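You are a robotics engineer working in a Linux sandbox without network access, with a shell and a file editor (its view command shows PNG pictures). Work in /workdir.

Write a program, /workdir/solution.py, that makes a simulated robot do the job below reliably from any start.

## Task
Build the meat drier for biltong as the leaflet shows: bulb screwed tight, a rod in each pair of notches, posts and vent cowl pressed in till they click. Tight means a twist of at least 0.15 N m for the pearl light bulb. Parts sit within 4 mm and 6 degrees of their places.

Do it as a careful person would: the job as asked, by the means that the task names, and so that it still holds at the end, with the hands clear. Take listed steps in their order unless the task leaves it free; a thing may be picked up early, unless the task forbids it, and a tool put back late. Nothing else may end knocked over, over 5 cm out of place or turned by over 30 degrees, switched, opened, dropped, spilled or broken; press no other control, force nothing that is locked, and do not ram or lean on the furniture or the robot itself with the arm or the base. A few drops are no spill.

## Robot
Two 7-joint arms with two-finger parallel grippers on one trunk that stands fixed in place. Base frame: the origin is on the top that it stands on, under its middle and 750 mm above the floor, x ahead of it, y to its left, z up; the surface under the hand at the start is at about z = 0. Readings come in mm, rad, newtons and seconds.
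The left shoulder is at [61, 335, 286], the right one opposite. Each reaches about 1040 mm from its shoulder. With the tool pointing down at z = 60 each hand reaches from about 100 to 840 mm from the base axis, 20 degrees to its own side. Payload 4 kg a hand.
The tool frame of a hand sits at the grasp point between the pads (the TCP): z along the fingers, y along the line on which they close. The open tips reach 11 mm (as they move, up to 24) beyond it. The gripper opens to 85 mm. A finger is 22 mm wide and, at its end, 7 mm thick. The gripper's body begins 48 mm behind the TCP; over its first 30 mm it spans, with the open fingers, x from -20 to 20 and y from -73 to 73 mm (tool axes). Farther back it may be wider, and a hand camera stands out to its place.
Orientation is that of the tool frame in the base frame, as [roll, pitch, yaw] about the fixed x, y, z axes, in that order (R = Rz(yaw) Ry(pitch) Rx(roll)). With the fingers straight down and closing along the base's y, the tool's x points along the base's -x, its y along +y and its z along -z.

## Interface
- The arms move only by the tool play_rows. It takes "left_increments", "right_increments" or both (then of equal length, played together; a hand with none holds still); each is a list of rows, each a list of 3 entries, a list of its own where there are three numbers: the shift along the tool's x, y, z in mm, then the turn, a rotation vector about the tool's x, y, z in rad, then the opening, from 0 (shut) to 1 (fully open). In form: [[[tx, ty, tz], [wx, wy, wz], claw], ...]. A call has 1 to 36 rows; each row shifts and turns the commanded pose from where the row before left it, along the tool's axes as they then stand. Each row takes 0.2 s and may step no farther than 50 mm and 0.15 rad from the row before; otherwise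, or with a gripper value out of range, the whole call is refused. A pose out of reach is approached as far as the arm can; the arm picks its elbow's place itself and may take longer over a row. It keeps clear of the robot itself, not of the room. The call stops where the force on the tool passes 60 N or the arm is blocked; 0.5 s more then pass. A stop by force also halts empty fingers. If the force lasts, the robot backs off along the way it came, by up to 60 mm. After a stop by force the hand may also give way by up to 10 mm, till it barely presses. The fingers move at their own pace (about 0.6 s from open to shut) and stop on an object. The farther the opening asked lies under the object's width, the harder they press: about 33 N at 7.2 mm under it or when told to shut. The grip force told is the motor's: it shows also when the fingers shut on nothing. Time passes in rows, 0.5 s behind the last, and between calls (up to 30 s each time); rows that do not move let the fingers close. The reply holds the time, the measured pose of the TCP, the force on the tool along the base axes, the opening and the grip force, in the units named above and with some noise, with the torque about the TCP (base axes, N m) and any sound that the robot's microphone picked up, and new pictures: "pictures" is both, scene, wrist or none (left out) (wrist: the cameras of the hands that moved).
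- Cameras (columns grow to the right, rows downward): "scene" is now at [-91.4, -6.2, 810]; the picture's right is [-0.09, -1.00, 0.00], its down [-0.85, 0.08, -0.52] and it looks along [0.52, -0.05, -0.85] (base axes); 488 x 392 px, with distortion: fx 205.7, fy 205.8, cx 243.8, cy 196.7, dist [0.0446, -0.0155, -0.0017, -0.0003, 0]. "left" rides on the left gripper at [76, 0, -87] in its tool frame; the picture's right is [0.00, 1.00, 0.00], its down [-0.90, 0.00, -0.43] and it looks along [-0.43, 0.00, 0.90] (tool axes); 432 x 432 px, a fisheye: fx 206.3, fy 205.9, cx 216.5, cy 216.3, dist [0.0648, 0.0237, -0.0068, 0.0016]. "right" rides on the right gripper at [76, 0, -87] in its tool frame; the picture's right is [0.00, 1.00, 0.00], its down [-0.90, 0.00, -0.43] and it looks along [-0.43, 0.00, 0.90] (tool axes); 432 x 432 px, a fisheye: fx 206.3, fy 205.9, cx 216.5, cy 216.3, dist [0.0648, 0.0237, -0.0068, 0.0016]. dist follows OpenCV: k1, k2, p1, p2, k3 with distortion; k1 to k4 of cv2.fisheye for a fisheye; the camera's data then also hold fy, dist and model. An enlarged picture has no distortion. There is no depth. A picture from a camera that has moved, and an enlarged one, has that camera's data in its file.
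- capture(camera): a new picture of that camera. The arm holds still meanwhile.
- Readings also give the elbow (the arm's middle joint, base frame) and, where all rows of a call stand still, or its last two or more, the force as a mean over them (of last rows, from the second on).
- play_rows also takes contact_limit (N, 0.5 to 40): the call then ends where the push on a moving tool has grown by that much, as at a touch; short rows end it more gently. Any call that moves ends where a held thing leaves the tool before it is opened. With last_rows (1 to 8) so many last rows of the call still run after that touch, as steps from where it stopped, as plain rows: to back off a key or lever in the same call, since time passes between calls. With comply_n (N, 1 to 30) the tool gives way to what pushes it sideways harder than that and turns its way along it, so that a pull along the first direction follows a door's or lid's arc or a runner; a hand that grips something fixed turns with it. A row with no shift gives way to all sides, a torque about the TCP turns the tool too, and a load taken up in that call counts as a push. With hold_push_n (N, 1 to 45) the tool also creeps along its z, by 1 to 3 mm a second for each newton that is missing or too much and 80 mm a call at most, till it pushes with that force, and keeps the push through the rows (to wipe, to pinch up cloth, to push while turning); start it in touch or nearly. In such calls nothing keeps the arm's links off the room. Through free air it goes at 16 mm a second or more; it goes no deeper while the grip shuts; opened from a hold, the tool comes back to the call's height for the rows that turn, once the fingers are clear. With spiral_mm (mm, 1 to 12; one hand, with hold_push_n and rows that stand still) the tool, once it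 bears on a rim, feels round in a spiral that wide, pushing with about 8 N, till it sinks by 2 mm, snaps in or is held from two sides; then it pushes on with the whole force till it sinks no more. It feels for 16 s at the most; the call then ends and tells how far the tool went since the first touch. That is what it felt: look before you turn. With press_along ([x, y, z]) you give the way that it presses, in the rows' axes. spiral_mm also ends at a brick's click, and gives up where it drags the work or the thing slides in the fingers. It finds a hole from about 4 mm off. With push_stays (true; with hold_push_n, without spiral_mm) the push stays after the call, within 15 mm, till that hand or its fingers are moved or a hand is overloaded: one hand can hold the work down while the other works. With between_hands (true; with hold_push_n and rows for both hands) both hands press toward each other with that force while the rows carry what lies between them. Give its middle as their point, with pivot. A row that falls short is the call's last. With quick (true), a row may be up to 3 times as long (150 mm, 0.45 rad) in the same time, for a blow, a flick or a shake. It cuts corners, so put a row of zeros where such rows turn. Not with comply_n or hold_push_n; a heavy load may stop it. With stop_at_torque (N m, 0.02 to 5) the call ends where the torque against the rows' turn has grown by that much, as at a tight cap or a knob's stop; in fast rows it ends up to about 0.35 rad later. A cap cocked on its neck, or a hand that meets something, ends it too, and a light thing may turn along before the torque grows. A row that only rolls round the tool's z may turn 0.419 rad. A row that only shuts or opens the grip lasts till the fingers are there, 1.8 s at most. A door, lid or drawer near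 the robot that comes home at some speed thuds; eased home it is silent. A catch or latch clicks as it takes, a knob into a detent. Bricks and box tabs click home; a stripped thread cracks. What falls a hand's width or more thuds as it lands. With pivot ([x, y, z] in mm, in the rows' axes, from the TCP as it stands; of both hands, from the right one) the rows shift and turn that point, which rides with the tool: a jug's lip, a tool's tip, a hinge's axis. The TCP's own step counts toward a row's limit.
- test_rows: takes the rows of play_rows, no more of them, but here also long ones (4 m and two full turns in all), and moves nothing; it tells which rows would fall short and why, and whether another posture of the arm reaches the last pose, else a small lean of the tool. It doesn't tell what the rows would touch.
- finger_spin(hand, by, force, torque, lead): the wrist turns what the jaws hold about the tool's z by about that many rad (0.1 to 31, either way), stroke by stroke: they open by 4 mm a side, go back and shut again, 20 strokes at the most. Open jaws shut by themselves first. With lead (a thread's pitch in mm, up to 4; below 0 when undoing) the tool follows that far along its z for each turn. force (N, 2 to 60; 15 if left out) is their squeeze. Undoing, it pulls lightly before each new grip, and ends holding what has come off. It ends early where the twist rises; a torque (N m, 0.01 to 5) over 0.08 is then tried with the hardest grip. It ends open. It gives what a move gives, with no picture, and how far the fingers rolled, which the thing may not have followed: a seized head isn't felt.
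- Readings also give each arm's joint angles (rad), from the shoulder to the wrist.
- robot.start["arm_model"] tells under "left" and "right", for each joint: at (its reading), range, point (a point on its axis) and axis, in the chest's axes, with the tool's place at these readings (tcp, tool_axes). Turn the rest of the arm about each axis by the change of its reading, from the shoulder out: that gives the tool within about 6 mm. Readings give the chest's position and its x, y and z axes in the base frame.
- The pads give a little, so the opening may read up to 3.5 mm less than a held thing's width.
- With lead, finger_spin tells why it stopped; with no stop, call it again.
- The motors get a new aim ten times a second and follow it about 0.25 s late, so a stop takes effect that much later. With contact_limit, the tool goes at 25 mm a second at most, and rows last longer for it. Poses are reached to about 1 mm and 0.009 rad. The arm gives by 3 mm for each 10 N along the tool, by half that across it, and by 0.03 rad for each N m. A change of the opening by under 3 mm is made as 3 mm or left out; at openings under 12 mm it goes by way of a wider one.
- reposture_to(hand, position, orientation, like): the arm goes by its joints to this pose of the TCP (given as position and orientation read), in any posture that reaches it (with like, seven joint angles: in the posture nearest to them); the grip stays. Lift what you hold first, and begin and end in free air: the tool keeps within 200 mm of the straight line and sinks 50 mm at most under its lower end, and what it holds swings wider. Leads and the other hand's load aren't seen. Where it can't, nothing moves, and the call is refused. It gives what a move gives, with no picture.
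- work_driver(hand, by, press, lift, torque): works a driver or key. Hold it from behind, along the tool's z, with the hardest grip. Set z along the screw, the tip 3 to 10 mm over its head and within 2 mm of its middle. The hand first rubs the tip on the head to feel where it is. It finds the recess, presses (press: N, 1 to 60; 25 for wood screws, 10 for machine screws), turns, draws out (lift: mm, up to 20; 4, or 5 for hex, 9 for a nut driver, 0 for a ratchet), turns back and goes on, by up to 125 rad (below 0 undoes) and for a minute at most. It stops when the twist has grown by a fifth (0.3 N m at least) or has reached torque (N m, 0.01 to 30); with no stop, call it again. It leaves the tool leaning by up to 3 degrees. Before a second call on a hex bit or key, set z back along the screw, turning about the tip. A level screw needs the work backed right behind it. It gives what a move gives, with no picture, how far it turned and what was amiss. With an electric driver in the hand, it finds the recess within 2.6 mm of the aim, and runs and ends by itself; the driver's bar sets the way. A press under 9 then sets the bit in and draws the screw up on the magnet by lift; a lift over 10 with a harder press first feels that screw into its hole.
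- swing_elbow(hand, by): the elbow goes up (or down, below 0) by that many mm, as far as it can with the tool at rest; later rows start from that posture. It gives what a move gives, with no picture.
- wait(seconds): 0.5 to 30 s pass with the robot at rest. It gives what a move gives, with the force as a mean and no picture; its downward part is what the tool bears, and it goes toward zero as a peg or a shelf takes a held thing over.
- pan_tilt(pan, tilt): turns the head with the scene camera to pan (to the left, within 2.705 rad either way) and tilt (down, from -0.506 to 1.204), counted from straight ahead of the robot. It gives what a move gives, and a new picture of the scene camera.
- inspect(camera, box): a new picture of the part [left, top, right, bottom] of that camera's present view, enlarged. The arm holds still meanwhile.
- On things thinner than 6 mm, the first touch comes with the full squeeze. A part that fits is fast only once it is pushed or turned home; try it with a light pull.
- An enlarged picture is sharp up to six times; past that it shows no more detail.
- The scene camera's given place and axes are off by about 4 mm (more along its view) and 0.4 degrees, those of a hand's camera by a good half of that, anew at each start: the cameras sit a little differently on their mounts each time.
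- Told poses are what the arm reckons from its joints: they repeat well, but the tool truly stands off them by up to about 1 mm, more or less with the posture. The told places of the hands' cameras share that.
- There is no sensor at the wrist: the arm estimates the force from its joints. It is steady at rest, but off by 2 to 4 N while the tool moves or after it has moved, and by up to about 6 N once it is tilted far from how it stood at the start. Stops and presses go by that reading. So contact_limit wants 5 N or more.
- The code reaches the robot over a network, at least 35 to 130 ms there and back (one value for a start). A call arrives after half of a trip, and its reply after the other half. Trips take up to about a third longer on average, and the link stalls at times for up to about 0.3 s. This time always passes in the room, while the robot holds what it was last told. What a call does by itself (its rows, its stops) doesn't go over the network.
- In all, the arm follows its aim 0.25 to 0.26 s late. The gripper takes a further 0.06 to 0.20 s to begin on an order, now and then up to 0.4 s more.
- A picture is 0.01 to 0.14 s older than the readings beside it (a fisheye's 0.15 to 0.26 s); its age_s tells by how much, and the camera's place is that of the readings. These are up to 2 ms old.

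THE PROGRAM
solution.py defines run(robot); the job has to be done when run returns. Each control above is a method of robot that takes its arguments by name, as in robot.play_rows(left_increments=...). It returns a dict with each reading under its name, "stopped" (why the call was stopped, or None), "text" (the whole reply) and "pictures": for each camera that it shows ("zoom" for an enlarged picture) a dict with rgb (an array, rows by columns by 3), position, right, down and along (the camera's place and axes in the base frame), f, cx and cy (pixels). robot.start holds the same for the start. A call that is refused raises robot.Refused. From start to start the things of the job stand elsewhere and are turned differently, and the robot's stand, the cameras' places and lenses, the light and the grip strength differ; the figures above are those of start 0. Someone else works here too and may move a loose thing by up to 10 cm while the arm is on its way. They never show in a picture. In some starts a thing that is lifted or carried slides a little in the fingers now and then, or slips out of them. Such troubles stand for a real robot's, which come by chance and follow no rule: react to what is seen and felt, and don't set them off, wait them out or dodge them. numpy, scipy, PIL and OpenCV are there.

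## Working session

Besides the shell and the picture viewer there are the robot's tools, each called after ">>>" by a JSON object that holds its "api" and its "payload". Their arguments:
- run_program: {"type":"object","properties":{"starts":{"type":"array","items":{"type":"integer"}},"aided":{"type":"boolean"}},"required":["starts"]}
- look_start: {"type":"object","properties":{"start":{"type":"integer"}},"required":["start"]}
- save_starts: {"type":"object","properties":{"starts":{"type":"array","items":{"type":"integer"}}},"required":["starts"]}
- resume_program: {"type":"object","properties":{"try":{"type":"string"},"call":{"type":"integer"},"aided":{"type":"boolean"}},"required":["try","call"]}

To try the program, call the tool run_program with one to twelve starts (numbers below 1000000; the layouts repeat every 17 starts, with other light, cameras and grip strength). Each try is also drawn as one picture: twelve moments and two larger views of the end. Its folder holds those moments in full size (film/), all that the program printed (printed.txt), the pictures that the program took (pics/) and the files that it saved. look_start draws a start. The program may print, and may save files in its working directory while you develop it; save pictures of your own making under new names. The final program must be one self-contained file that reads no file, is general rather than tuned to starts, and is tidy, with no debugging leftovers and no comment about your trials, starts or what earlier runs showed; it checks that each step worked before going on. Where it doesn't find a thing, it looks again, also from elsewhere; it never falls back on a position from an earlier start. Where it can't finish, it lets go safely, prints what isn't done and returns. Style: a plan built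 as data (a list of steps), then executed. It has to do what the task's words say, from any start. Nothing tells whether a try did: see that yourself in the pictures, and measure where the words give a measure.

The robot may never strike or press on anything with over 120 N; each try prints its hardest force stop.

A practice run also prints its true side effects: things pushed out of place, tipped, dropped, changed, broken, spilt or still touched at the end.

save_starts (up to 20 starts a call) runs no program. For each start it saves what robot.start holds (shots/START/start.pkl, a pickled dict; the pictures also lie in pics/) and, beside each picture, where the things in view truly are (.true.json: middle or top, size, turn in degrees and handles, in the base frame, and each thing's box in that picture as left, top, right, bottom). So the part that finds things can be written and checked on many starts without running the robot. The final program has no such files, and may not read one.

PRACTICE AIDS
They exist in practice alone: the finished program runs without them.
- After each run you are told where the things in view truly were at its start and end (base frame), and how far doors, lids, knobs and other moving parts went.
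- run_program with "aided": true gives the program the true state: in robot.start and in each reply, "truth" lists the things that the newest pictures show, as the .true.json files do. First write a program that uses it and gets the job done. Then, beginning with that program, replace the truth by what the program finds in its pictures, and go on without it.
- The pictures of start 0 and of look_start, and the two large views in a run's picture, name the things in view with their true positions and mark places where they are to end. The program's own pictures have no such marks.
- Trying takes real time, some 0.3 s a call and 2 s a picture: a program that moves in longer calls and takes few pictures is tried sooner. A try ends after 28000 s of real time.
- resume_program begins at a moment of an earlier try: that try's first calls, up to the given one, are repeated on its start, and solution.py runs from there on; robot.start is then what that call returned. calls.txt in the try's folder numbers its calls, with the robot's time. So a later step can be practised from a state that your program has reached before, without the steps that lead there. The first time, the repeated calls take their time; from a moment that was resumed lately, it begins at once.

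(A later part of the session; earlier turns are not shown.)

>>> {"api": "run_program", "payload": {"starts": [123,124,125,127,128,129,130,131], "aided": true}}

```text
start 123: the program ran to its end; ended at 1527 s after 931 calls; force stops 0; side effects: none; picture: runs/053_start123/film.png
truly, at the start (base frame, mm): bulb guard middle [598.0, -371.0, 59.0], turned 135.0 degrees; end panel middle [285.0, 19.0, 111.0], turned 135.0 degrees; clear side pane middle [203.0, 101.0, 111.0], turned 135.0 degrees; end panel middle [246.0, 58.0, 111.0], turned 135.0 degrees; clear side pane middle [161.0, 143.0, 111.0], turned 135.0 degrees; hanging rod middle [527.0, -52.0, 28.0], turned 135.0 degrees; hanging rod middle [557.0, -22.0, 28.0], turned 135.0 degrees; hanging rod middle [587.0, 7.0, 28.0], turned 135.0 degrees; drier lid middle [760.0, -268.0, 29.0], turned 46.0 degrees; pearl light bulb middle [584.0, -267.0, 31.0], turned -110.0 degrees; corner post middle [410.0, 156.0, 121.0], turned 135.0 degrees; corner post middle [370.0, 195.0, 121.0], turned 135.0 degrees; corner post middle [331.0, 235.0, 121.0], turned 135.0 degrees; corner post middle [291.0, 274.0, 121.0], turned 135.0 degrees; vent cowl middle [737.0, -488.0, 22.0], turned -69.0 degrees; meat drier leaflet middle [439.0, -461.0, 133.0], turned 132.0 degrees
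truly, at the end (base frame, mm): bulb guard middle [439.0, -141.0, 87.0], turned 134.0 degrees; end panel middle [501.0, -205.0, 139.0], turned 135.0 degrees; clear side pane middle [481.0, -100.0, 139.0], turned -135.0 degrees; end panel middle [374.0, -79.0, 139.0], turned 135.0 degrees; clear side pane middle [397.0, -184.0, 139.0], turned 45.0 degrees; hanging rod middle [415.0, -165.0, 218.0], turned 135.0 degrees; hanging rod middle [437.0, -143.0, 218.0], turned 135.0 degrees; hanging rod middle [459.0, -119.0, 218.0], turned 135.0 degrees; drier lid middle [438.0, -141.0, 248.0], turned 135.0 degrees; pearl light bulb middle [438.0, -142.0, 83.0], turned -76.0 degrees; corner post middle [332.0, -120.0, 131.0], turned 135.0 degrees; corner post middle [417.0, -36.0, 131.0], turned 135.0 degrees; corner post middle [460.0, -248.0, 131.0], turned 135.0 degrees; corner post middle [544.0, -163.0, 131.0], turned 135.0 degrees; vent cowl middle [438.0, -141.0, 270.0], turned -84.0 degrees; drier base middle [438.0, -142.0, 40.0], turned 135.0 degrees
real 1559s cpu 335s calls 931 pics 475 mem 287

start 124: the program ran to its end; ended at 675 s after 316 calls; force stops 0; side effects: none; picture: runs/053_start124/film.png
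truly, at the start (base frame, mm): bulb guard middle [608.0, -405.0, 59.0], turned 45.0 degrees; end panel middle [285.0, 19.0, 111.0], turned 135.0 degrees; clear side pane middle [203.0, 101.0, 111.0], turned 135.0 degrees; end panel middle [246.0, 58.0, 111.0], turned 135.0 degrees; clear side pane middle [161.0, 143.0, 111.0], turned 135.0 degrees; hanging rod middle [527.0, -52.0, 28.0], turned 135.0 degrees; hanging rod middle [557.0, -22.0, 28.0], turned 135.0 degrees; hanging rod middle [587.0, 7.0, 28.0], turned 135.0 degrees; drier lid middle [732.0, -272.0, 29.0], turned 135.0 degrees; pearl light bulb middle [569.0, -352.0, 31.0], turned -94.0 degrees; corner post middle [410.0, 156.0, 121.0], turned 135.0 degrees; corner post middle [370.0, 195.0, 121.0], turned 135.0 degrees; corner post middle [331.0, 235.0, 121.0], turned 135.0 degrees; corner post middle [291.0, 274.0, 121.0], turned 135.0 degrees; vent cowl middle [740.0, -483.0, 22.0], turned -52.0 degrees; meat drier leaflet middle [436.0, -474.0, 133.0], turned 140.0 degrees
truly, at the end (base frame, mm): bulb guard middle [608.0, -405.0, 59.0], turned 45.0 degrees; end panel middle [285.0, 19.0, 111.0], turned 135.0 degrees; clear side pane middle [203.0, 101.0, 111.0], turned 135.0 degrees; end panel middle [246.0, 58.0, 111.0], turned 135.0 degrees; clear side pane middle [161.0, 143.0, 111.0], turned 135.0 degrees; hanging rod middle [527.0, -52.0, 28.0], turned 135.0 degrees; hanging rod middle [557.0, -22.0, 28.0], turned 135.0 degrees; hanging rod middle [587.0, 7.0, 28.0], turned 135.0 degrees; drier lid middle [732.0, -272.0, 29.0], turned 135.0 degrees; pearl light bulb middle [348.0, 112.0, 31.0], turned 62.0 degrees; corner post middle [410.0, 156.0, 121.0], turned 135.0 degrees;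 corner post middle [370.0, 195.0, 121.0], turned 135.0 degrees; corner post middle [331.0, 235.0, 121.0], turned 135.0 degrees; corner post middle [291.0, 274.0, 121.0], turned 135.0 degrees; vent cowl middle [740.0, -483.0, 22.0], turned -52.0 degrees
screw in the bulb: something is in the way
screw in the bulb: the hand has no room at the bulb
screw in the bulb: the hand has no room at the bulb
Stopped, because the bulb could not be built in. Not done: screw in the bulb; set the guard over the bulb; press in post 1; press in post 2; press in post 3; press in post 4; slide in end panel 1; slide in end panel 2; slide in clear pane 1; slide in clear pane 2; lay rod 1 in its notches; lay rod 2 in its notches; lay rod 3 in its notches; set the lid on the posts; press in the vent cowl
real 796s cpu 190s calls 316 pics 150 mem 288

start 125: the program ran to its end; ended at 1734 s after 1018 calls; force stops 0; side effects: none; picture: runs/053_start125/film.png
truly, at the start (base frame, mm): bulb guard middle [608.0, -393.0, 59.0], turned -54.0 degrees; end panel middle [285.0, 19.0, 111.0], turned 135.0 degrees; clear side pane middle [203.0, 101.0, 111.0], turned 135.0 degrees; end panel middle [246.0, 58.0, 111.0], turned 135.0 degrees; clear side pane middle [161.0, 143.0, 111.0], turned 135.0 degrees; hanging rod middle [527.0, -52.0, 28.0], turned 135.0 degrees; hanging rod middle [557.0, -22.0, 28.0], turned 135.0 degrees; hanging rod middle [587.0, 7.0, 28.0], turned 135.0 degrees; drier lid middle [732.0, -272.0, 29.0], turned 135.0 degrees; pearl light bulb middle [552.0, -276.0, 31.0], turned -62.0 degrees; corner post middle [410.0, 156.0, 121.0], turned 135.0 degrees; corner post middle [370.0, 195.0, 121.0], turned 135.0 degrees; corner post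 middle [331.0, 235.0, 121.0], turned 135.0 degrees; corner post middle [291.0, 274.0, 121.0], turned 135.0 degrees; vent cowl middle [702.0, -463.0, 28.0], turned 49.0 degrees; drier base middle [438.0, -141.0, 40.0], turned 135.0 degrees
truly, at the end (base frame, mm): bulb guard middle [442.0, -140.0, 87.0], turned -58.0 degrees; end panel middle [380.0, -74.0, 139.0], turned 133.0 degrees; clear side pane middle [398.0, -181.0, 139.0], turned -137.0 degrees; end panel middle [503.0, -206.0, 139.0], turned 133.0 degrees; clear side pane middle [485.0, -99.0, 139.0], turned -137.0 degrees; hanging rod middle [466.0, -118.0, 218.0], turned 133.0 degrees; hanging rod middle [443.0, -140.0, 218.0], turned 133.0 degrees; hanging rod middle [420.0, -161.0, 218.0], turned 133.0 degrees; drier lid middle [440.0, -140.0, 248.0], turned 133.0 degrees; pearl light bulb middle [441.0, -140.0, 83.0], turned -79.0 degrees; corner post middle [547.0, -165.0, 131.0], turned 133.0 degrees; corner post middle [459.0, -247.0, 131.0], turned 133.0 degrees; corner post middle [424.0, -34.0, 131.0], turned 133.0 degrees; corner post middle [336.0, -115.0, 131.0], turned 133.0 degrees; vent cowl middle [702.0, -463.0, 28.0], turned 49.0 degrees; drier base middle [441.0, -140.0, 40.0], turned 133.0 degrees
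set the lid on the posts: the lid has slid in the fingers
set the lid on the posts: the lid does not show where it was
set the lid on the posts: the lid slipped out of the fingers
set the lid on the posts: the lid does not show where it was
set the lid on the posts: the lid has slid in the fingers
set the lid on the posts: the lid has slid in the fingers
set the lid on the posts: the lid hangs by the finger tips
Stopped, because the lid could not be built in. Not done: set the lid on the posts; press in the vent cowl
real 1692s cpu 331s calls 1017 pics 493 mem 289

start 127: the program ran to its end; ended at 1455 s after 899 calls; force stops 0; side effects: none; picture: runs/053_start127/film.png
truly, at the start (base frame, mm): bulb guard middle [615.0, -345.0, 59.0], turned -153.0 degrees; end panel middle [285.0, 19.0, 111.0], turned 135.0 degrees; clear side pane middle [203.0, 101.0, 111.0], turned 135.0 degrees; end panel middle [246.0, 58.0, 111.0], turned 135.0 degrees; clear side pane middle [161.0, 143.0, 111.0], turned 135.0 degrees; hanging rod middle [527.0, -52.0, 28.0], turned 135.0 degrees; hanging rod middle [557.0, -23.0, 28.0], turned 135.0 degrees; hanging rod middle [587.0, 7.0, 28.0], turned 135.0 degrees; drier lid middle [732.0, -272.0, 29.0], turned 135.0 degrees; pearl light bulb middle [563.0, -292.0, 31.0], turned 79.0 degrees; corner post middle [410.0, 156.0, 121.0], turned 135.0 degrees; corner post middle [371.0, 195.0, 121.0], turned 135.0 degrees; corner post middle [331.0, 235.0, 121.0], turned 135.0 degrees; corner post middle [291.0, 274.0, 121.0], turned 135.0 degrees; vent cowl middle [713.0, -435.0, 28.0], turned 123.0 degrees; drier base middle [438.0, -141.0, 40.0], turned 135.0 degrees
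truly, at the end (base frame, mm): bulb guard middle [439.0, -140.0, 87.0], turned -156.0 degrees; end panel middle [375.0, -76.0, 139.0], turned 135.0 degrees; clear side pane middle [397.0, -184.0, 139.0], turned 45.0 degrees; end panel middle [503.0, -204.0, 139.0], turned 135.0 degrees; clear side pane middle [481.0, -98.0, 139.0], turned -135.0 degrees; hanging rod middle [460.0, -116.0, 218.0], turned 135.0 degrees; hanging rod middle [439.0, -139.0, 218.0], turned 135.0 degrees; hanging rod middle [417.0, -162.0, 218.0], turned 135.0 degrees; drier lid middle [437.0, -141.0, 248.0], turned 135.0 degrees; pearl light bulb middle [439.0, -141.0, 83.0], turned -61.0 degrees; corner post middle [545.0, -162.0, 131.0], turned 135.0 degrees; corner post middle [460.0, -247.0, 131.0], turned 135.0 degrees; corner post middle [417.0, -35.0, 131.0], turned 135.0 degrees; corner post middle [332.0, -120.0, 131.0], turned 135.0 degrees; vent cowl middle [437.0, -141.0, 270.0], turned 115.0 degrees; drier base middle [439.0, -141.0, 40.0], turned 135.0 degrees
press in post 2: the post has slid in the fingers
slide in clear pane 2: the pane has slid in the fingers
press in the vent cowl: the cowl slipped out of the fingers
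real 1508s cpu 289s calls 899 pics 445 mem 290

start 128: the program ran to its end; ended at 1436 s after 830 calls; force stops 0; side effects: none; picture: runs/053_start128/film.png
truly, at the start (base frame, mm): bulb guard middle [598.0, -371.0, 59.0], turned 135.0 degrees; end panel middle [285.0, 19.0, 111.0], turned 135.0 degrees; clear side pane middle [203.0, 101.0, 111.0], turned 135.0 degrees; end panel middle [246.0, 58.0, 111.0], turned 135.0 degrees; clear side pane middle [161.0, 143.0, 111.0], turned 135.0 degrees; hanging rod middle [527.0, -52.0, 28.0], turned 135.0 degrees; hanging rod middle [557.0, -22.0, 28.0], turned 135.0 degrees; hanging rod middle [587.0, 7.0, 28.0], turned 135.0 degrees; drier lid middle [778.0, -281.0, 29.0], turned 32.0 degrees; pearl light bulb middle [578.0, -262.0, 31.0], turned 31.0 degrees; corner post middle [410.0, 156.0, 121.0], turned 135.0 degrees; corner post middle [370.0, 195.0, 121.0], turned 135.0 degrees; corner post middle [331.0, 235.0, 121.0], turned 135.0 degrees; corner post middle [291.0, 274.0, 121.0], turned 135.0 degrees; vent cowl middle [668.0, -442.0, 28.0], turned 135.0 degrees; meat drier leaflet middle [443.0, -448.0, 133.0], turned 134.0 degrees
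truly, at the end (base frame, mm): bulb guard middle [438.0, -140.0, 87.0], turned 134.0 degrees; end panel middle [376.0, -74.0, 139.0], turned 133.0 degrees; clear side pane middle [394.0, -182.0, 139.0], turned -137.0 degrees; end panel middle [500.0, -205.0, 139.0], turned 133.0 degrees; clear side pane middle [482.0, -100.0, 139.0], turned -137.0 degrees; hanging rod middle [461.0, -118.0, 218.0], turned 133.0 degrees; hanging rod middle [438.0, -139.0, 218.0], turned 133.0 degrees; hanging rod middle [416.0, -162.0, 218.0], turned 133.0 degrees; drier lid middle [439.0, -141.0, 248.0], turned -47.0 degrees; pearl light bulb middle [438.0, -140.0, 83.0], turned -59.0 degrees; corner post middle [543.0, -165.0, 131.0], turned 133.0 degrees; corner post middle [456.0, -247.0, 131.0], turned 133.0 degrees; corner post middle [420.0, -34.0, 131.0], turned 133.0 degrees; corner post middle [332.0, -116.0, 131.0], turned 133.0 degrees; vent cowl middle [439.0, -141.0, 270.0], turned 136.0 degrees; drier base middle [438.0, -140.0, 40.0], turned 133.0 degrees
real 1433s cpu 274s calls 829 pics 426 mem 287

start 129: the program ran to its end; ended at 1555 s after 878 calls; force stops 0; side effects: none; picture: runs/053_start129/film.png
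truly, at the start (base frame, mm): bulb guard middle [569.0, -293.0, 59.0], turned -34.0 degrees; end panel middle [285.0, 19.0, 111.0], turned 135.0 degrees; clear side pane middle [203.0, 101.0, 111.0], turned 135.0 degrees; end panel middle [246.0, 58.0, 111.0], turned 135.0 degrees; clear side pane middle [161.0, 143.0, 111.0], turned 135.0 degrees; hanging rod middle [527.0, -52.0, 28.0], turned 135.0 degrees; hanging rod middle [557.0, -22.0, 28.0], turned 135.0 degrees; hanging rod middle [587.0, 7.0, 28.0], turned 135.0 degrees; drier lid middle [732.0, -272.0, 29.0], turned 135.0 degrees; pearl light bulb middle [732.0, -487.0, 24.0], turned 83.0 degrees; corner post middle [410.0, 156.0, 121.0], turned 135.0 degrees; corner post middle [370.0, 195.0, 121.0], turned 135.0 degrees; corner post middle [331.0, 235.0, 121.0], turned 135.0 degrees; corner post middle [291.0, 274.0, 121.0], turned 135.0 degrees; vent cowl middle [636.0, -372.0, 28.0], turned -19.0 degrees; meat drier leaflet middle [454.0, -465.0, 133.0], turned 131.0 degrees
truly, at the end (base frame, mm): bulb guard middle [438.0, -141.0, 87.0], turned -36.0 degrees; end panel middle [376.0, -76.0, 139.0], turned 134.0 degrees; clear side pane middle [395.0, -182.0, 139.0], turned -135.0 degrees; end panel middle [502.0, -204.0, 139.0], turned 134.0 degrees; clear side pane middle [482.0, -98.0, 139.0], turned -136.0 degrees; hanging rod middle [462.0, -117.0, 218.0], turned 135.0 degrees; hanging rod middle [439.0, -139.0, 218.0], turned 134.0 degrees; hanging rod middle [416.0, -162.0, 218.0], turned 134.0 degrees; drier lid middle [438.0, -140.0, 248.0], turned 134.0 degrees; pearl light bulb middle [438.0, -141.0, 83.0], turned 150.0 degrees; corner post middle [544.0, -163.0, 131.0], turned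 135.0 degrees; corner post middle [458.0, -247.0, 131.0], turned 134.0 degrees; corner post middle [418.0, -34.0, 131.0], turned 135.0 degrees; corner post middle [332.0, -118.0, 131.0], turned 134.0 degrees; vent cowl middle [438.0, -140.0, 270.0], turned -19.0 degrees; meat drier leaflet middle [454.0, -465.0, 133.0], turned 131.0 degrees
real 1569s cpu 302s calls 877 pics 448 mem 287

start 130: the program ran to its end; ended at 1466 s after 844 calls; force stops 0; side effects: none; picture: runs/053_start130/film.png
truly, at the start (base frame, mm): bulb guard middle [637.0, -183.0, 59.0], turned 49.0 degrees; end panel middle [285.0, 19.0, 111.0], turned 135.0 degrees; clear side pane middle [203.0, 101.0, 111.0], turned 135.0 degrees; end panel middle [246.0, 58.0, 111.0], turned 135.0 degrees; clear side pane middle [161.0, 143.0, 111.0], turned 135.0 degrees; hanging rod middle [527.0, -52.0, 28.0], turned 135.0 degrees; hanging rod middle [557.0, -22.0, 28.0], turned 135.0 degrees; hanging rod middle [587.0, 7.0, 28.0], turned 135.0 degrees; drier lid middle [784.0, -295.0, 29.0], turned -32.0 degrees; pearl light bulb middle [547.0, -277.0, 31.0], turned 18.0 degrees; corner post middle [410.0, 156.0, 121.0], turned 135.0 degrees; corner post middle [370.0, 195.0, 121.0], turned 135.0 degrees; corner post middle [331.0, 235.0, 121.0], turned 135.0 degrees; corner post middle [291.0, 274.0, 121.0], turned 135.0 degrees; vent cowl middle [679.0, -465.0, 28.0], turned -158.0 degrees; meat drier leaflet middle [422.0, -484.0, 133.0], turned 142.0 degrees
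truly, at the end (base frame, mm): bulb guard middle [438.0, -142.0, 87.0], turned 52.0 degrees; end panel middle [375.0, -77.0, 139.0], turned 135.0 degrees; clear side pane middle [395.0, -183.0, 139.0], turned 45.0 degrees; end panel middle [503.0, -204.0, 139.0], turned 135.0 degrees; clear side pane middle [481.0, -99.0, 139.0], turned 45.0 degrees; hanging rod middle [461.0, -118.0, 218.0], turned 135.0 degrees; hanging rod middle [440.0, -141.0, 218.0], turned 135.0 degrees; hanging rod middle [417.0, -164.0, 218.0], turned 135.0 degrees; drier lid middle [439.0, -142.0, 248.0], turned -45.0 degrees; pearl light bulb middle [439.0, -141.0, 83.0], turned -23.0 degrees; corner post middle [545.0, -162.0, 131.0], turned 135.0 degrees; corner post middle [460.0, -247.0, 131.0], turned 135.0 degrees; corner post middle [417.0, -35.0, 131.0], turned 135.0 degrees; corner post middle [333.0, -120.0, 131.0], turned 135.0 degrees; vent cowl middle [439.0, -142.0, 270.0], turned -152.0 degrees; drier base middle [439.0, -141.0, 40.0], turned 135.0 degrees
real 1507s cpu 278s calls 844 pics 426 mem 288

start 131: the program ran to its end; ended at 1450 s after 847 calls; force stops 0; side effects: none; picture: runs/053_start131/film.png
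truly, at the start (base frame, mm): bulb guard middle [598.0, -371.0, 59.0], turned 135.0 degrees; end panel middle [285.0, 19.0, 111.0], turned 135.0 degrees; clear side pane middle [203.0, 101.0, 111.0], turned 135.0 degrees; end panel middle [246.0, 58.0, 111.0], turned 135.0 degrees; clear side pane middle [161.0, 143.0, 111.0], turned 135.0 degrees; hanging rod middle [527.0, -52.0, 28.0], turned 135.0 degrees; hanging rod middle [557.0, -23.0, 28.0], turned 135.0 degrees; hanging rod middle [587.0, 7.0, 28.0], turned 135.0 degrees; drier lid middle [708.0, -261.0, 29.0], turned -59.0 degrees; pearl light bulb middle [298.0, -224.0, 19.0], turned 126.0 degrees; corner post middle [410.0, 156.0, 121.0], turned 135.0 degrees; corner post middle [371.0, 195.0, 121.0], turned 135.0 degrees; corner post middle [331.0, 235.0, 121.0], turned 135.0 degrees; corner post middle [291.0, 274.0, 121.0], turned 135.0 degrees; vent cowl middle [668.0, -442.0, 28.0], turned 135.0 degrees; drier board middle [484.0, -95.0, 18.0], turned 135.0 degrees
truly, at the end (base frame, mm): bulb guard middle [439.0, -141.0, 87.0], turned 135.0 degrees; end panel middle [375.0, -77.0, 139.0], turned 135.0 degrees; clear side pane middle [397.0, -184.0, 139.0], turned -135.0 degrees; end panel middle [502.0, -204.0, 139.0], turned 135.0 degrees; clear side pane middle [480.0, -99.0, 139.0], turned -135.0 degrees; hanging rod middle [462.0, -119.0, 218.0], turned 135.0 degrees; hanging rod middle [440.0, -141.0, 218.0], turned 135.0 degrees; hanging rod middle [416.0, -163.0, 218.0], turned 135.0 degrees; drier lid middle [439.0, -142.0, 248.0], turned -45.0 degrees; pearl light bulb middle [438.0, -141.0, 83.0], turned -88.0 degrees; corner post middle [544.0, -163.0, 131.0], turned 135.0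 degrees; corner post middle [459.0, -247.0, 131.0], turned 135.0 degrees; corner post middle [417.0, -35.0, 131.0], turned 135.0 degrees; corner post middle [332.0, -120.0, 131.0], turned 135.0 degrees; vent cowl middle [439.0, -142.0, 270.0], turned 145.0 degrees; drier base middle [438.0, -141.0, 40.0], turned 135.0 degrees
real 1433s cpu 281s calls 846 pics 426 mem 288
```

```bash
cd /workdir; python3 rep.py 053 500; sed -n '/> build/,$p' runs/053_start124/log.txt | cut -c1-175 | grep -v "< fit" | sed 's/J \[.*\] //' | head -120
```

```text
053_start123 done 15 0:seek | 5:reach | 13:slid,E[0,-6,-10],E[1,-6,-10],slid,E[0,-2,-19],slid,E[0,0,-17],E[0,-1,-17],E[0,-1,-18],E[0,-1,-18],E[1,-1,-17],E[0,0,-17],slid,E[0,0,-5],E[-1,0,-5],E[-1,0,-4],E[0,-1,-4] | 14:seek,aside,repick,E[-4,-2,0],slid
053_start124 done 0 0:aside,slid,E[-5,1,1],"something is in the way",slid,aside,repick,aside,repick,aside,repick,nudge,"the hand has no room at the bulb",nudge,"the hand has no room at the bulb",aside,repick,slid,aside,repick,Stopped, because the bulb could not be built in. Not done: s
053_start125 done 13 5:reach | 13:slid,E[0,1,-19],"the lid has slid in the fingers",E[0,1,-18],reach,MOVED leaflet,repick,"the lid does not show where it was",repick,"the lid slipped out of the fingers",repick,"the lid does not show where it was",repick,slid,"the lid has slid in the fingers",repick,slid,E[-9,0,-11],slid,E[-4,0,-17],"the lid has slid in the fingers",E[-4,0,-17],repick,slid,E[0,0,-19],E[0,0,-20],E[6,0,-17],E[6,-1,-19],MOVED panel,MOVED pane,MOVED rod,MOVED rod,MOVED post,MOVED post,MOVED post,touch,sl
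053_start127 done 15 3:slid,"the post has slid in the fingers",repick | 8:E[-1,-1,-4],slid,E[1,1,6] | 9:slid,"the pane has slid in the fingers",repick,slid,E[1,-1,7] | 13:slid,E[-8,0,-7],E[-8,0,-7],E[-8,0,-6],E[-6,0,-8],E[-4,0,-10],E[-5,0,-10],E[-5,0,-10] | 14:"the cowl slipped out of the fingers",repick
053_start128 done 15 0:MOVED guard | 1:seek | 5:reach | 9:E[0,0,5] | 13:slid,E[0,0,-12],E[-1,0,-12],slid,E[1,-1,-7],E[0,0,-8],E[1,-1,-7],E[1,-1,-7],E[1,0,-8],E[1,-1,-7],E[0,0,-8]
053_start129 done 15 0:aside,slid,repick | 5:reach | 8:slid,E[-1,0,-11] | 13:slid,E[0,0,-4]
053_start130 done 15 9:E[-1,3,2],E[1,3,1] | 13:slid,E[5,1,-10],E[4,1,-10],E[7,0,-9],E[7,0,-8],slid,E[3,0,-12],slid,E[2,0,-8],E[2,0,-7],E[0,1,-9],E[0,0,-8],E[0,0,-8]
053_start131 done 15 13:slid,E[-1,1,-16],slid,E[0,0,-8],slid,slid,E[3,-1,-10],slid,E[5,-1,-18],slid,E[2,0,-6],E[1,-1,-6],E[1,-1,-6],E[2,0,-6]
  44  100.0  > build ==================== 0 screw in the bulb real 247s
  45  103.6   . play 11  [-195.8  147.4  191.7] w85.0 F [0, -1, -2] 
  47  107.0   . play 13  [-235.   223.6  180.1] w85.0 F [1, 1, -1] 
  48  107.0   < choose [inf, 0.0, 0.0, 0.0] (0s)
  48  107.0   > put_aside 
  48  107.0    < choose [6.9, 93.0, 11.0, 12.0] (0s)
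  48  107.0    < choose [7.0, 95.0, 10.0, 12.0] (0s)
  48  107.0    < choose [6.6, 97.0, 10.0, 11.0] (0s)
  48  107.0    < choose [inf, 0.0, 0.0, 0.0] (0s)
  48  107.0    > pick 
  49  113.2     . play 10  [-215.4  117.5   74.3] w85.0 F [0, -2, -1] 
  50  114.5     . play 2  [-215.4  117.5   74.3] w59.8 F [0, -2, -1] 
  52  115.7     . play 2 {'contact_limit': 20} [-213.8  117.    73.2] w59.8 F [1, 0, -1] 
  53  116.6     . play 2  [-213.2  115.5   73.4] w59.8 F [1, -1, -2] 
  54  117.6     . play 2  [-212.6  115.5   73.3] w59.8 F [1, -1, -1] 
  55  119.8     . play 7 {'contact_limit': 10} [-239.4  113.6   44.3] w59.8 F [1, 1, 1] 
  56  121.5     . play 1  [-239.6  113.3   44.6] w44.4 F [1, 1, 1] 
  57  125.4    . play 9 {'contact_limit': 10} [-239.1  113.2  116.2] w44.4 F [0, -2, -1] 
  59  125.4    < look_at_grip check_grip  grip [-0.6 -0.2 14.6] [ -23.1 -108.5  -19. ] ERR[ 0.6 -0.4 -0.1] tilt77 (2s)
  60  128.4    . play 3 {'contact_limit': 10} [-233.9  107.9  107.4] w44.4 F [1, 0, -1] 
  62  128.4    < look_at_grip check_grip  grip [-0.4  0.1 14.5] [ -23.1 -108.   -19. ] ERR[-0.   0.2  0.3] tilt77 (1s)
  63  132.0    . play 5 {'contact_limit': 10} [-233.6  108.    73. ] w44.4 F [1, -1, -1] 
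  65  132.0    < look_at_grip check_grip  grip [-0.7 -0.3 14.7] [ -22.9 -109.   -19.2] ERR[-0.1 -0.7 -0.4] tilt77 (2s)
  66  135.1    . play 3 {'contact_limit': 10} [-216.2  102.8   73. ] w44.4 F [2, -2, -1] 
  68  135.1    < look_at_grip check_grip  grip [-0.2 -0.3 14.5] [ -23.4 -107.8  -18.7] ERR[-0.  -0.4 -0.2] tilt77 (1s)
  69  145.3    . play 36 {'contact_limit': 10} [-188.7   73.5   73.2] w44.4 F [-1, -2, -2] 
  70  148.6    . play 13 {'contact_limit': 10} [-188.1   73.7   83. ] w44.4 F [-1, -1, -2] 
  72  148.6    < look_at_grip check_grip  grip [ 0.2 -0.7 14. ] [ -23.4 -105.8  -17.6] ERR[-0.5  0.5  0.7] tilt77 (2s)
  73  152.5    . play 3 {'contact_limit': 10} [-174.2   59.3   82.2] w44.4 F [0, 1, -2] 
  75  152.5    < look_at_grip check_grip  grip [ 0.3 -0.9 14.1] [ -21.9 -106.3  -18.8] ERR[-0.   1.2 -0.1] tilt77 (2s)
  76  156.6    . play 4 {'contact_limit': 10} [-151.3   42.5   82.6] w44.4 F [0, 1, -2] 
  78  156.6    < look_at_grip check_grip  grip [ 0.5 -0.5 14.2] [ -22.7 -106.5  -18.1] ERR[-0.1  0.4  0.4] tilt77 (2s)
  79  160.1    . play 3 {'contact_limit': 10} [-143.2   39.5   87.3] w44.4 F [-2, 1, -2] 
  81  160.1    < look_at_grip check_grip  grip [ 0.  -0.9 14.3] [ -21.4 -106.7  -19.3] ERR[-0.2  1.2 -0.2] tilt77 (2s)
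  82  164.1    . play 3 {'contact_limit': 10} [-130.    26.2   86.7] w44.4 F [-1, 1, -2] 
  84  164.1    < look_at_grip check_grip  grip [ 0.2 -0.5 14.2] [ -23.  -106.3  -17.9] ERR[-0.2  0.9  0.3] tilt77 (2s)
  85  180.1    . play 36 {'contact_limit': 10} [137.8 -62.6  65.9] w44.4 F [-1, 1, 0] 
  86  183.4    . play 9 {'contact_limit': 10} [171.1 -47.1  76.2] w44.4 F [-1, -1, -2] 
  88  183.4    < look_at_grip check_grip  grip [-0.  -0.5 14.6] [ -22.7 -107.1  -18.6] ERR[ 0.4  0.4 -0.5] tilt77 (2s)
  89  186.5    . play 2 {'contact_limit': 20} [171.5 -47.2  76. ] w44.4 F [-1, -1, -1] 
  90  187.5    . play 2  [172.9 -47.3  75.8] w44.4 F [-1, -1, -1] 
  91  190.3    . play 12 {'contact_limit': 7} [173.2 -46.7  46. ] w44.4 F [-1, 0, -1] stopped in row 11 (right hand): TOUCH; the command
  91  190.3    > release 
  92  191.4     . play 1  [173.2 -46.9  45.9] w59.8 F [-1, 1, -2] 
  93  192.4     . play 2  [151.7 -55.5  78.2] w59.8 F [-1, 1, -2] 
  94  196.2   . play 15  [157.8 -41.5 211.4] w59.8 F [0, 0, 0] 
  96  198.8   . play 9  [ 47.4 -50.1 159.5] w59.8 F [2, 2, 0] 
  97  198.8   < choose [10.2, 92.0, 0.0, 0.0] (0s)
  97  198.8   > pick 
  98  209.0    . play 36  [186.7 -41.8 179.7] w59.8 F [-1, -1, -1] 
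  99  210.9    . play 7  [186.7 -41.5  87.7] w59.8 F [0, 0, -2] 
 100  211.9    . play 2  [186.8 -41.6  87.6] w59.8 F [0, 0, -1] 
 102  213.0    . play 2 {'contact_limit': 20} [186.8 -41.7  87.6] w59.8 F [-1, 1, 0] 
 103  214.0    . play 2  [187.7 -40.9  87.7] w59.8 F [-1, 2, 0] 
 104  216.2    . play 7 {'contact_limit': 10} [185.5 -43.3  47.8] w59.8 F [1, -1, 0] 
 105  217.8    . play 1  [185.5 -43.3  48. ] w44.1 F [1, -1, 0] 
 105  217.8   > bring 
 106  222.8    . play 12 {'contact_limit': 10} [186.  -43.6 150.6] w44.1 F [0, 1, -2] 
 108  222.8    < look_at_grip check_grip  grip [ 1.7  1.1 13.1] [ 15.2  70.7 -24.3] ERR[1.4 0.8 0.8] tilt77 (2s)
 109  226.1    . play 3 {'contact_limit': 10} [186.  -43.7 150.4] w44.1 F [1, -1, -1] 
 111  226.1    < look_at_grip check_grip  grip [ 1.7  1.2 13. ] [ 15.6  70.1 -24.2] ERR[0.8 0.9 1.2] tilt71 (2s)
 112  229.4    . play 3 {'contact_limit': 10} [186.5 -43.4 150.4] w44.1 F [1, -1, -3] 
 114  229.4    < look_at_grip check_grip  grip [ 1.7  1.4 13.1] [ 16.2  70.7 -23.3] ERR[0.1 0.8 1. ] tilt66 (2s)
 115  232.8    . play 3 {'contact_limit': 10} [185.5 -43.7 150.5] w44.1 F [-1, 2, -1] 
 117  232.8    < look_at_grip check_grip  grip [ 1.9  1.3 13.1] [ 15.2  71.1 -24.6] ERR[0.2 0.7 1. ] tilt59 (2s)
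 118  236.5    . play 4 {'contact_limit': 10} [186.  -43.5 150.6] w44.1 F [0, 0, -2] 
 120  236.5    < look_at_grip check_grip  grip [ 2.   1.1 13.5] [ 15.   71.7 -25. ] ERR[0.4 0.2 0.6] tilt49 (2s)
 121  240.2    . play 4 {'contact_limit': 10} [185.9 -43.2 150.6] w44.1 F [-1, 1, -2] 
 123  240.2    < look_at_grip check_grip  grip [ 2.1  1.  13.3] [ 16.1  70.3 -23.2] ERR[ 0.4 -0.1  1.1] tilt37 (2s)
 124  249.9    . play 24 {'contact_limit': 10} [101.7 -43.1 112.3] w44.1 F [-2, 0, -2] 
 126  249.9    < look_at_grip check_grip  grip [ 2.4  0.7 13.5] [ 14.7  70.6 -24.4] ERR[-0.3 -0.4  0.8] tilt1 (2s)
 127  253.9    . play 3 {'contact_limit': 10} [ 83.5 -42.8 112.4] w44.1 F [-1, 0, -2] 
 129  253.9    < look_at_grip check_grip  grip [ 2.2  0.7 13.8] [ 15.7  71.1 -23.6] ERR[ 0.1 -0.2  1. ] tilt1 (2s)
 130  257.9    . play 3 {'contact_limit': 10} [ 70.9 -30.2 112.8] w44.1 F [-2, -1, -2] 
 132  257.9    < look_at_grip check_grip  grip [ 2.2  0.8 13.7] [ 14.9  70.6 -24.1] ERR[ 0.3 -0.3  0.4] tilt1 (2s)
 133  261.7    . play 3 {'contact_limit': 10} [ 57.6 -16.3 112.4] w44.1 F [0, 1, 0] 
 135  261.7    < look_at_grip check_grip  grip [ 2.2  0.5 13.3] [ 15.2  70.7 -23.9] ERR[-0.  -0.   1.1] tilt1 (2s)
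 136  267.0    . play 8 {'contact_limit': 10} [ 38.7  13.6 133.4] w44.1 F [0, -2, -2] 
 138  267.0    < look_at_grip check_grip  grip [ 2.6  0.7 13.2] [ 16.3  70.4 -22.9] ERR[-0.8  0.5  0.8] tilt1 (2s)
 139  271.2    . play 4 {'contact_limit': 10} [ 20.   32.9 133.5] w44.1 F [1, -1, -2] 
 141  271.2    < look_at_grip check_grip  grip [ 2.3  0.6 13.5] [ 15.3  70.5 -23.8] ERR[-0.7 -0.2  1. ] tilt1 (2s)
 142  274.9    . play 3 {'contact_limit': 10} [  7.4  45.4 133.5] w44.1 F [1, -1, -2] 
 144  274.9    < look_at_grip check_grip  grip [ 2.4  0.6 13.4] [ 16.2  70.8 -23.5] ERR[-0.1  0.2  1. ] tilt1 (2s)
 145  279.7    . play 6 {'contact_limit': 10} [-12.9  65.  125.1] w44.1 F [-2, -1, -2] 
 145  279.7   > insert 
 149  279.7     < look_at_grip check_grip SLID grip [ 2.7  1.  13.1] [ 16.4  89.7 -18.9] ERR[-4.9  1.3  1.2] tilt1 (4s)
 150  286.1     . play 4 {'contact_limit': 20} [-15.8  61.  128.3] w44.1 F [0, -2, -3] stopped in row 4 (right hand): TOUCH; the comm
screw in the bulb: something is in the way
 150  286.1   > recover 
 152  286.1    < look_at_grip check_grip SLID grip [ 2.6  0.8 12.9] [ 21.1  69.  -16.7] ERR[-1.  -0.1  0. ] tilt18 (2s)
 153  290.1    . play 4 {'contact_limit': 10} [-15.2  61.2 150.2] w44.1 F [1, -1, -3] 
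 155  290.1    < look_at_grip check_grip  grip [ 2.6  1.1 13. ] [ 20.8  68.7 -16.6] ERR[-0.3  0.3  0.1] tilt18 (2s)
 156  298.3    . play 15 {'contact_limit': 10} [ 68.3 -33.1 149.7] w44.1 F [0, -1, -1] 
 158  298.3    < look_at_grip check_grip  grip [ 2.5  1.  12.9] [ 20.4  68.2 -17.3] ERR[-0.9  0.   0.7] tilt18 (2s)
 159  302.2    . play 3 {'contact_limit': 10} [ 84.6 -40.  149.6] w44.1 F [0, -2, -2] 
 161  302.2    < look_at_grip check_grip  grip [ 2.6  0.6 13.1] [ 21.   68.9 -17.4] ERR[-0.8  0.6  0.3] tilt18 (2s)
 162  310.1    . play 14 {'contact_limit': 10} [178.3 -39.8 173.8] w44.1 F [-1, -3, -4] 
 164  310.1    < look_at_grip check_grip  grip [ 2.3  1.  12.9] [ 20.7  68.3 -17.1] ERR[-0.7 -0.4  0.9] tilt18 (2s)
 165  314.2    . play 6 {'contact_limit': 10} [189.2 -39.8 174.1] w44.1 F [1, 0, -2] 
 167  314.2    < look_at_grip check_grip  grip [ 2.3  0.6 13.1] [ 22.4  67.8 -14. ] ERR[-0.5  0.1  1. ] tilt12 (2s)
 168  325.6    . play 34 {'contact_limit': 10} [188.3 -44.6  75.6] w44.1 F [-1, 0, -1] 
 170  325.6    < look_at_grip check_grip  grip [ 2.2  0.9 12.9] [ 20.8  66.2 -17. ] ERR[0.7 0.5 0.9] tilt77 (2s)
 171  328.7    . play 2 {'contact_limit': 20} [188.2 -44.7  74.3] w44.1 F [0, 1, 0] 
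 172  329.6    . play 2  [188.9 -43.9  74.3] w44.1 F [0, 1, 0] 
 173  331.9    . play 11 {'contact_limit': 7} [188.3 -43.3  47.6] w44.1 F [0, 1, 3] stopped in row 9 (right hand): TOUCH; the commanded 
 173  331.9    > release 
 174  333.3     . play 1  [188.3 -43.3  47.6] w60.5 F [0, 1, 2] 
 175  334.5     . play 3  [196.5 -42.6  87.4] w60.5 F [1, -1, -2] 
 176  342.5   . play 36  [159.8 -38.2 212.2] w60.5 F [1, 0, 0] 
 178  345.1   . play 9  [ 48.9 -47.  162.2] w60.5 F [-1, 1, -1] 
 179  345.1   < choose [inf, 0.0, 0.0, 0.0] (0s)
 179  345.1   > put_aside 
 179  345.1    < choose [7.3, 76.0, 0.0, 23.0] (0s)
 179  345.1    < choose [inf, 0.0, 0.0, 0.0] (0s)
 179  345.1    < choose [inf, 0.0, 0.0, 0.0] (0s)
 179  345.1    < choose [inf, 0.0, 0.0, 0.0] (0s)
 179  345.1    > pick 
 180  356.2     . play 33  [168.7 -55.   85. ] w60.5 F [-1, -1, 1] 
 181  357.2     . play 2  [168.7 -55.   85.1] w60.5 F [-1, -2, 0] 
 183  358.3     . play 2 {'contact_limit': 20} [166.6 -56.   85.2] w60.5 F [-2, -1, 0] 
```

```bash
cd /workdir; diff src_049/g_builder.py src/g_builder.py | head -120; python3 rep.py 047 400; python3 rep.py 051 700 | grep -o "13:[^|]*"
```

```text
174,177c174,176
<         if flat or doubt > 2 or fit[1] < part.kind.sure:
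<             fit = self.or_swung(fit, pictures, [side_view] if flat else pictures)
<         pose, match = fit
<         return inverse(tool) @ (pose if match > part.kind.sure / 2 else first)
---
>         fit = self.or_swung(fit, pictures, [side_view] if flat else pictures)
>         pose, match = self.or_tipped(part, fit, pictures) if part.kind is BULB_KIND else fit
>         return inverse(tool) @ (pose if match > part.kind.sure / 2 and self.between_pads(pose) else first)
199c198,199
<             cloud = np.vstack([hand_points(round(part.kind.width)), apply(self.grip, part.kind.body[::3])])
---
>             load = apply(self.grip, part.kind.body[::3])
>             cloud = np.vstack([hand_points(round(part.kind.width)), load])
201,202c201,203
<             for leg in legs:
<                 if self.move(*leg, step=20, arc=6, rest=1, contact_limit=10):
---
>             way = stretches(self.arm, relief, load, legs)
>             while way:
>                 if self.move(*way.pop(0), rest=1, contact_limit=10):
206,208c207
<                 if leg is legs[-1]:
<                     return
<                 if self.has_slid():
---
>                 if way and self.has_slid():
209a209,210
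>             else:
>                 return
361a363,382
>     def nudge(self, part):
>         """Pushes a part a little way towards free room with the shut fingers."""
>         relief, body = self.relief(part), apply(part.pose, part.kind.body)
>         foot, top = body[:, 2].min(), body[:, 2].max()
>         crest = body[body[:, 2] > top - 2].mean(0)
>         ways = circle(1, 0, 16)
>         for way in ways[np.argsort(-relief.spaces(crest + 35 * ways, foot))[:5]]:
>             rear = min((body - crest)[abs((body - crest) @ np.cross(Z, way)) < 12] @ way) - 14
>             for depth, lean, yaw in itertools.product((.7, .35), (0, 20, 40), range(0, 360, 90)):
>                 tip = crest + rear * way - Z * depth * (top - foot)
>                 start = hand_pose(tip, np.degrees(np.arctan2(way[1], way[0])) + yaw, np.cross(Z, way) * lean)
>                 start, back = start @ shift(0, 0, -finger_tip(0)), shift(0, 0, -60)
>                 end = moved(start, 45 * way)
>                 if max(self.room(relief, pose, 0) for pose in (start @ back, start, end, end @ back)) < np.inf:
>                     self.move(opening=0, rest=1)
>                     self.travel(start @ back)
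>                     self.move(start, end, step=4, contact_limit=7)
>                     return self.move(self.arm.aim @ back, step=15)
>         raise Trouble(f'the hand has no room at the {part.kind.name}')
> 
364,372c385,394
<         loose = [thing for thing in self.things if thing.seat is None and thing is not part
<                  and thing.kind in (GUARD_KIND, COWL_KIND, LID_KIND)]
<         gaps = {t: np.linalg.norm(apply(t.pose, t.kind.body) - part.middle, axis=1).min() for t in loose}
<         for thing in [part] + sorted((thing for thing in loose if gaps[thing] < 120), key=gaps.get):
<             if thing is not part and not self.confirm(thing):
<                 self.seek(thing)
<             if self.put_aside(thing):
<                 return
<         raise Trouble(f'the hand has no room at the {part.kind.name}')
---
>         gaps = {t: np.linalg.norm(apply(t.pose, t.kind.body) - part.middle, axis=1).min() for t in self.things
>                 if t.seat is None and t is not part and t.kind in (GUARD_KIND, COWL_KIND, LID_KIND)}
>         loose = sorted((thing for thing in gaps if gaps[thing] < 120), key=gaps.get)
>         if self.grasp_costs(part, part.pose, part.kind.grasps, self.relief(part, *loose), 25)[0].min() < np.inf:
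>             for thing in [part] + loose:
>                 if thing is not part and not self.confirm(thing):
>                     self.seek(thing)
>                 if self.put_aside(thing):
>                     return
>         self.nudge(part)
394c416,417
<         if np.linalg.norm(offset(part.kind, part.pose, self.base.pose @ step.seat)[0]) > 40:
---
>         miss, tilt = offset(part.kind, part.pose, self.base.pose @ step.seat)
>         if np.linalg.norm(miss) > 40 or tilt > 20:
047_start103 done 15 8:E[1,1,4]
047_start105 done 15 0:"the bulb does not show where it was",repick | 5:reach | 8:slid,E[0,3,-7],slid,again | 12:reach | 13:MOVED lid,"the lid does not show where it was",seek,repick
047_start108 done 15 0:slid | 6:slid | 12:reach
047_start109 done 0 -1:"Traceback (most recent call last):","  File "solution.py", line 1899, in new","return old(s, *a)","                ~~~^^^^^^^","  File "solution.py", line 945, in get_ready","    left.reposture(hand_pose((330, 520, 390), -20))","    ~~~~~~~~~~~~~~^^^^^^^^^^^^^^^^^^^^^^^^^^^^^^^^^","  File "solution.py", line 234, in reposture","    self.call('reposture_to', position=pose[:3, 3].tolist(),","   
047_start110 done 15 9:touch,slid
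047_start111 done 15 4:E[3,1,0] | 13:MOVED lid,"the lid does not show where it was",repick
047_start112 done 15 0:aside,repick | 9:slid,E[1,1,-8] | 14:thud,"the cowl slipped out of the fingers",repick
047_start113 done 15 5:reach
13:FAULT 
13:FAULT,"the lid slipped out of the fingers",repick,E[-2,1,-9],E[-1,1,-9],E[-1,0,-8],E[-1,0,-8],E[1,0,-7],E[-2,1,-8],E[-1,0,-9] 
```

```bash
cd /workdir; cat off.py; cat show.py | head -50; grep -n "def evidence" -A32 src/b_shapes.py; grep -n "^LID\b\|^LID =\|^BULB\b\|^BALL" -A8 src/b_shapes.py
```

```text
import show,pickle,glob,numpy as np,types
m=show.m
def builder(run,n=None):
    run=show.folder(run); st=pickle.load(open(run+'/state00.pkl','rb'))
    n=n or max(int(f[-7:-4]) for f in glob.glob(run+'/k*.pkl'))
    k=pickle.load(open(f'{run}/k{n:03d}.pkl','rb'))
    b=m.Builder(types.SimpleNamespace(start=st['start']))
    K={x.name:x for x in m.__dict__.values() if isinstance(x,m.Kind)}
    b.things=[m.Thing(K[a],p) for a,p in k['things']]; b.board,b.base=b.things[:2]; b.unseen=0; b.arm.aim=b.arm.pose=k['tool']
    return b
def thing(b,name): return next(t for t in b.things if t.kind.name==name)
def why(b,part,pose,lift=25):
    import collections
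    kind=part.kind; relief=b.relief(part); C=collections.Counter()
    for i,hold in enumerate(kind.grasps):
        for same in kind.alike:
            tool=pose@same@hold
            r='up' if tool[2,2]>-.25 else 'reach' if not b.arm.reaches(tool) else 'gap' if b.room(relief,tool,kind.gap)==np.inf else 'shut' if b.room(relief,tool,kind.width)==np.inf else 'back' if b.room(relief,tool@m.shift(0,0,-b.way_in(kind,hold)),kind.gap)==np.inf else 'ok'
            if r!='up': C[i,r]+=1
    return dict(C)
import dev,pickle,sys,mont,cv2,numpy as np
m=dev.module()
def fits(run):
    F=[]
    with open(f'{run}/fits.pkl','rb') as f:
        while True:
            try: F.append(pickle.load(f))
            except EOFError: return F
def load(run,n,mount=None,kind=None,pose=None):
    k=pickle.load(open(f'{run}/k{n:03d}.pkl','rb')); d=k['data']; d['rgb']=cv2.imdecode(d['rgb'],1)
    p=m.Picture(d,k['mount'] if mount is None else mount,k['boxes']); p.tool=k['tool']; p.truth=k['truth']; p.things=k['things']; p.number=n
    if kind:
        K={x.name:x for x in m.__dict__.values() if isinstance(x,m.Kind)}
        own=min((i for i,t in enumerate(p.things) if t[0]==kind),key=lambda i:np.linalg.norm(p.things[i][1][:3,3]-pose[:3,3]),default=-1)
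        for i,(nm,ps) in enumerate(p.things):
            if K[nm].solid and i!=own: p.boxes=p.boxes+[(ps@K[nm].solid[0],K[nm].solid[1])]
    return p
def pics(run,f): return [load(run,n,mo,f['kind'],f['guess']) for n,mo in zip(f['pics'],f['mounts'])]
def folder(r):
    import glob
    return r if '/' in r else sorted(glob.glob(f'/workdir/runs/{r}'+('' if '_' in r else '*')))[0]
if __name__=='__main__':
    run=folder(sys.argv[1]); F=fits(run); ims=[]
    for a in sys.argv[2:]:
        if a[0]=='p': p=load(run,int(a[1:])); ims.append(dev.draw(p,[],450)); cv2.putText(ims[-1],a,(3,14),0,.5,(0,255,255)); continue
        f=F[int(a)]
        for p in pics(run,f)[-5:]:
            ims.append(dev.draw(p,[(getattr(m,f['shape']),f['pose'])],450)); cv2.putText(ims[-1],f"#{a} p{p.number} q{f['q']:.2f}",(3,14),0,.5,(0,255,255))
    mont.mont(ims,cols=min(4,len(ims)),size=450)
232:def evidence(shape, pose, pictures, ways=(Z,), blur=.5):
233-    """How much speaks for a shape being at a pose, by those of its edges that would show a shift along some ways."""
234-    total = 0
235-    for picture in pictures:
236-        sample = shape.sample(picture, pose, 300)
237-        if sample is not None:
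238-            points, normals, length = apply(pose, sample[0]), *sample[1:]
239-            pixels, scale = picture.project(points), picture.scale(apply(pose, sample[0]).mean(0))
240-            shifts = [((picture.project(points + way) - pixels) * normals).sum(1) / scale for way in ways]
241-            match = picture.agreement(pixels, normals, blur * scale)
242-            total += (np.minimum(np.square(shifts).sum(0) / .16, 1) * (match - .15)).mean() * length
243-    return total
244-
245-
246-def narrow(shape, pose, pictures, doubt, pivot=None, rounds=8, finest=.4):
247-    """The best pose near a guess, by a random search that narrows down.
248-
249-    doubt holds the likely shifts and turns along the axes of pivot (by default level, at the shape's middle)."""
250-    pivot = frame(apply(pose, shape.middle)) if pivot is None else pivot
251-    random, doubt, strayed = np.random.default_rng(0), np.array(doubt, float), np.zeros(6)
252-    axes, root = pivot[:3, :3], np.diag(doubt)
253-    for _ in range(rounds):
254-        steps = random.standard_normal((300, 6)) @ root
255-        steps[0] = 0
256-        turns = Rotation.from_rotvec(np.radians(steps[:, 3:]) @ axes.T).as_matrix()
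257-        shifts = pivot[:3, 3] + steps[:, :3] @ axes.T - turns @ pivot[:3, 3]
258-        sizes = np.sort(steps.std(0) * np.r_[1, 1, 1, [shape.radius / 80] * 3])
259-        scores = rate(shape, pose, pictures, np.clip(sizes[-2] / 2, finest, 4), turns, shifts, 80)
260-        order = np.argsort(.005 * (((strayed + steps) / (doubt + 1e-3)) ** 2).sum(1) - scores)
261-        best = order[0]
262-        change, strayed = frame(shifts[best], turns[best]), strayed + steps[best]
263-        pose, pivot = change @ pose, frame(apply(change, pivot[:3, 3]), axes)
264-        near = steps[order[:25]] - steps[best]
184:BALL = Shape([lathe(GLOBE)], colour='pale', spots=np.vstack([circle(14, 0, 8), [(0, 0, 0)]]))
185:BULB = Shape([lathe(GLASS), lathe(CAP)], colour='pale', spots=circle(12, 0, 6))
186-GUARD_SHAPE = Shape([lathe(GUARD)], [mark(circle(27.2, 89.5))], 'grey', circle(14, 92, 6))
187-GROOVES = [mark([(x, 10, 30), (x, 10, 205)], Y, False) @ turn(Z * yaw)[:3, :3]
188-           for x in (-2, 2) for yaw in (0, 90, 180, 270)]
189-POST = Shape([corners((-10, -10, 0), (10, 10, POST_LENGTH - 5))], checker(POST_LENGTH) + GROOVES)
190-VENT_MARKS = [mark(oblong(35, 25, y, 0, 48)[:, (0, 2, 1)], Y * y) for y in (-1.5, 1.5)]
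191-END_PANEL = Shape(marks=panel_marks(55, NOTCHES) + VENT_MARKS, colour='pale',
192-                  spots=[(x, 0, PANEL_HEIGHT - 3) for x in (-46, -15, 15, 46)])
193-PANE = Shape(marks=panel_marks(85, ()))
--
198:LID = Shape(marks=COLLAR_MARKS + plate_marks(0, 16.6), colour='wood', spots=oblong(95, 65, 16.6))
199-TOP = Shape(marks=[LID.marks + np.array([[1], [1], [0]]) * Z * LID_LEVEL])
200-COWL = Shape([lathe(COWL_HEAD), lathe(COWL_STEM)], [mark(circle(28, 24))], 'red', circle(17, 24, 8))
201-
202-
203-# ---------------------------------------------------------------- matching shapes to pictures
204-
205-def rate(shape, pose, pictures, blur, turns=None, shifts=np.zeros((1, 3)), count=100):
206-    """How well a shape matches the pictures, from about 0 to 1, after each of some small turns and shifts."""
```

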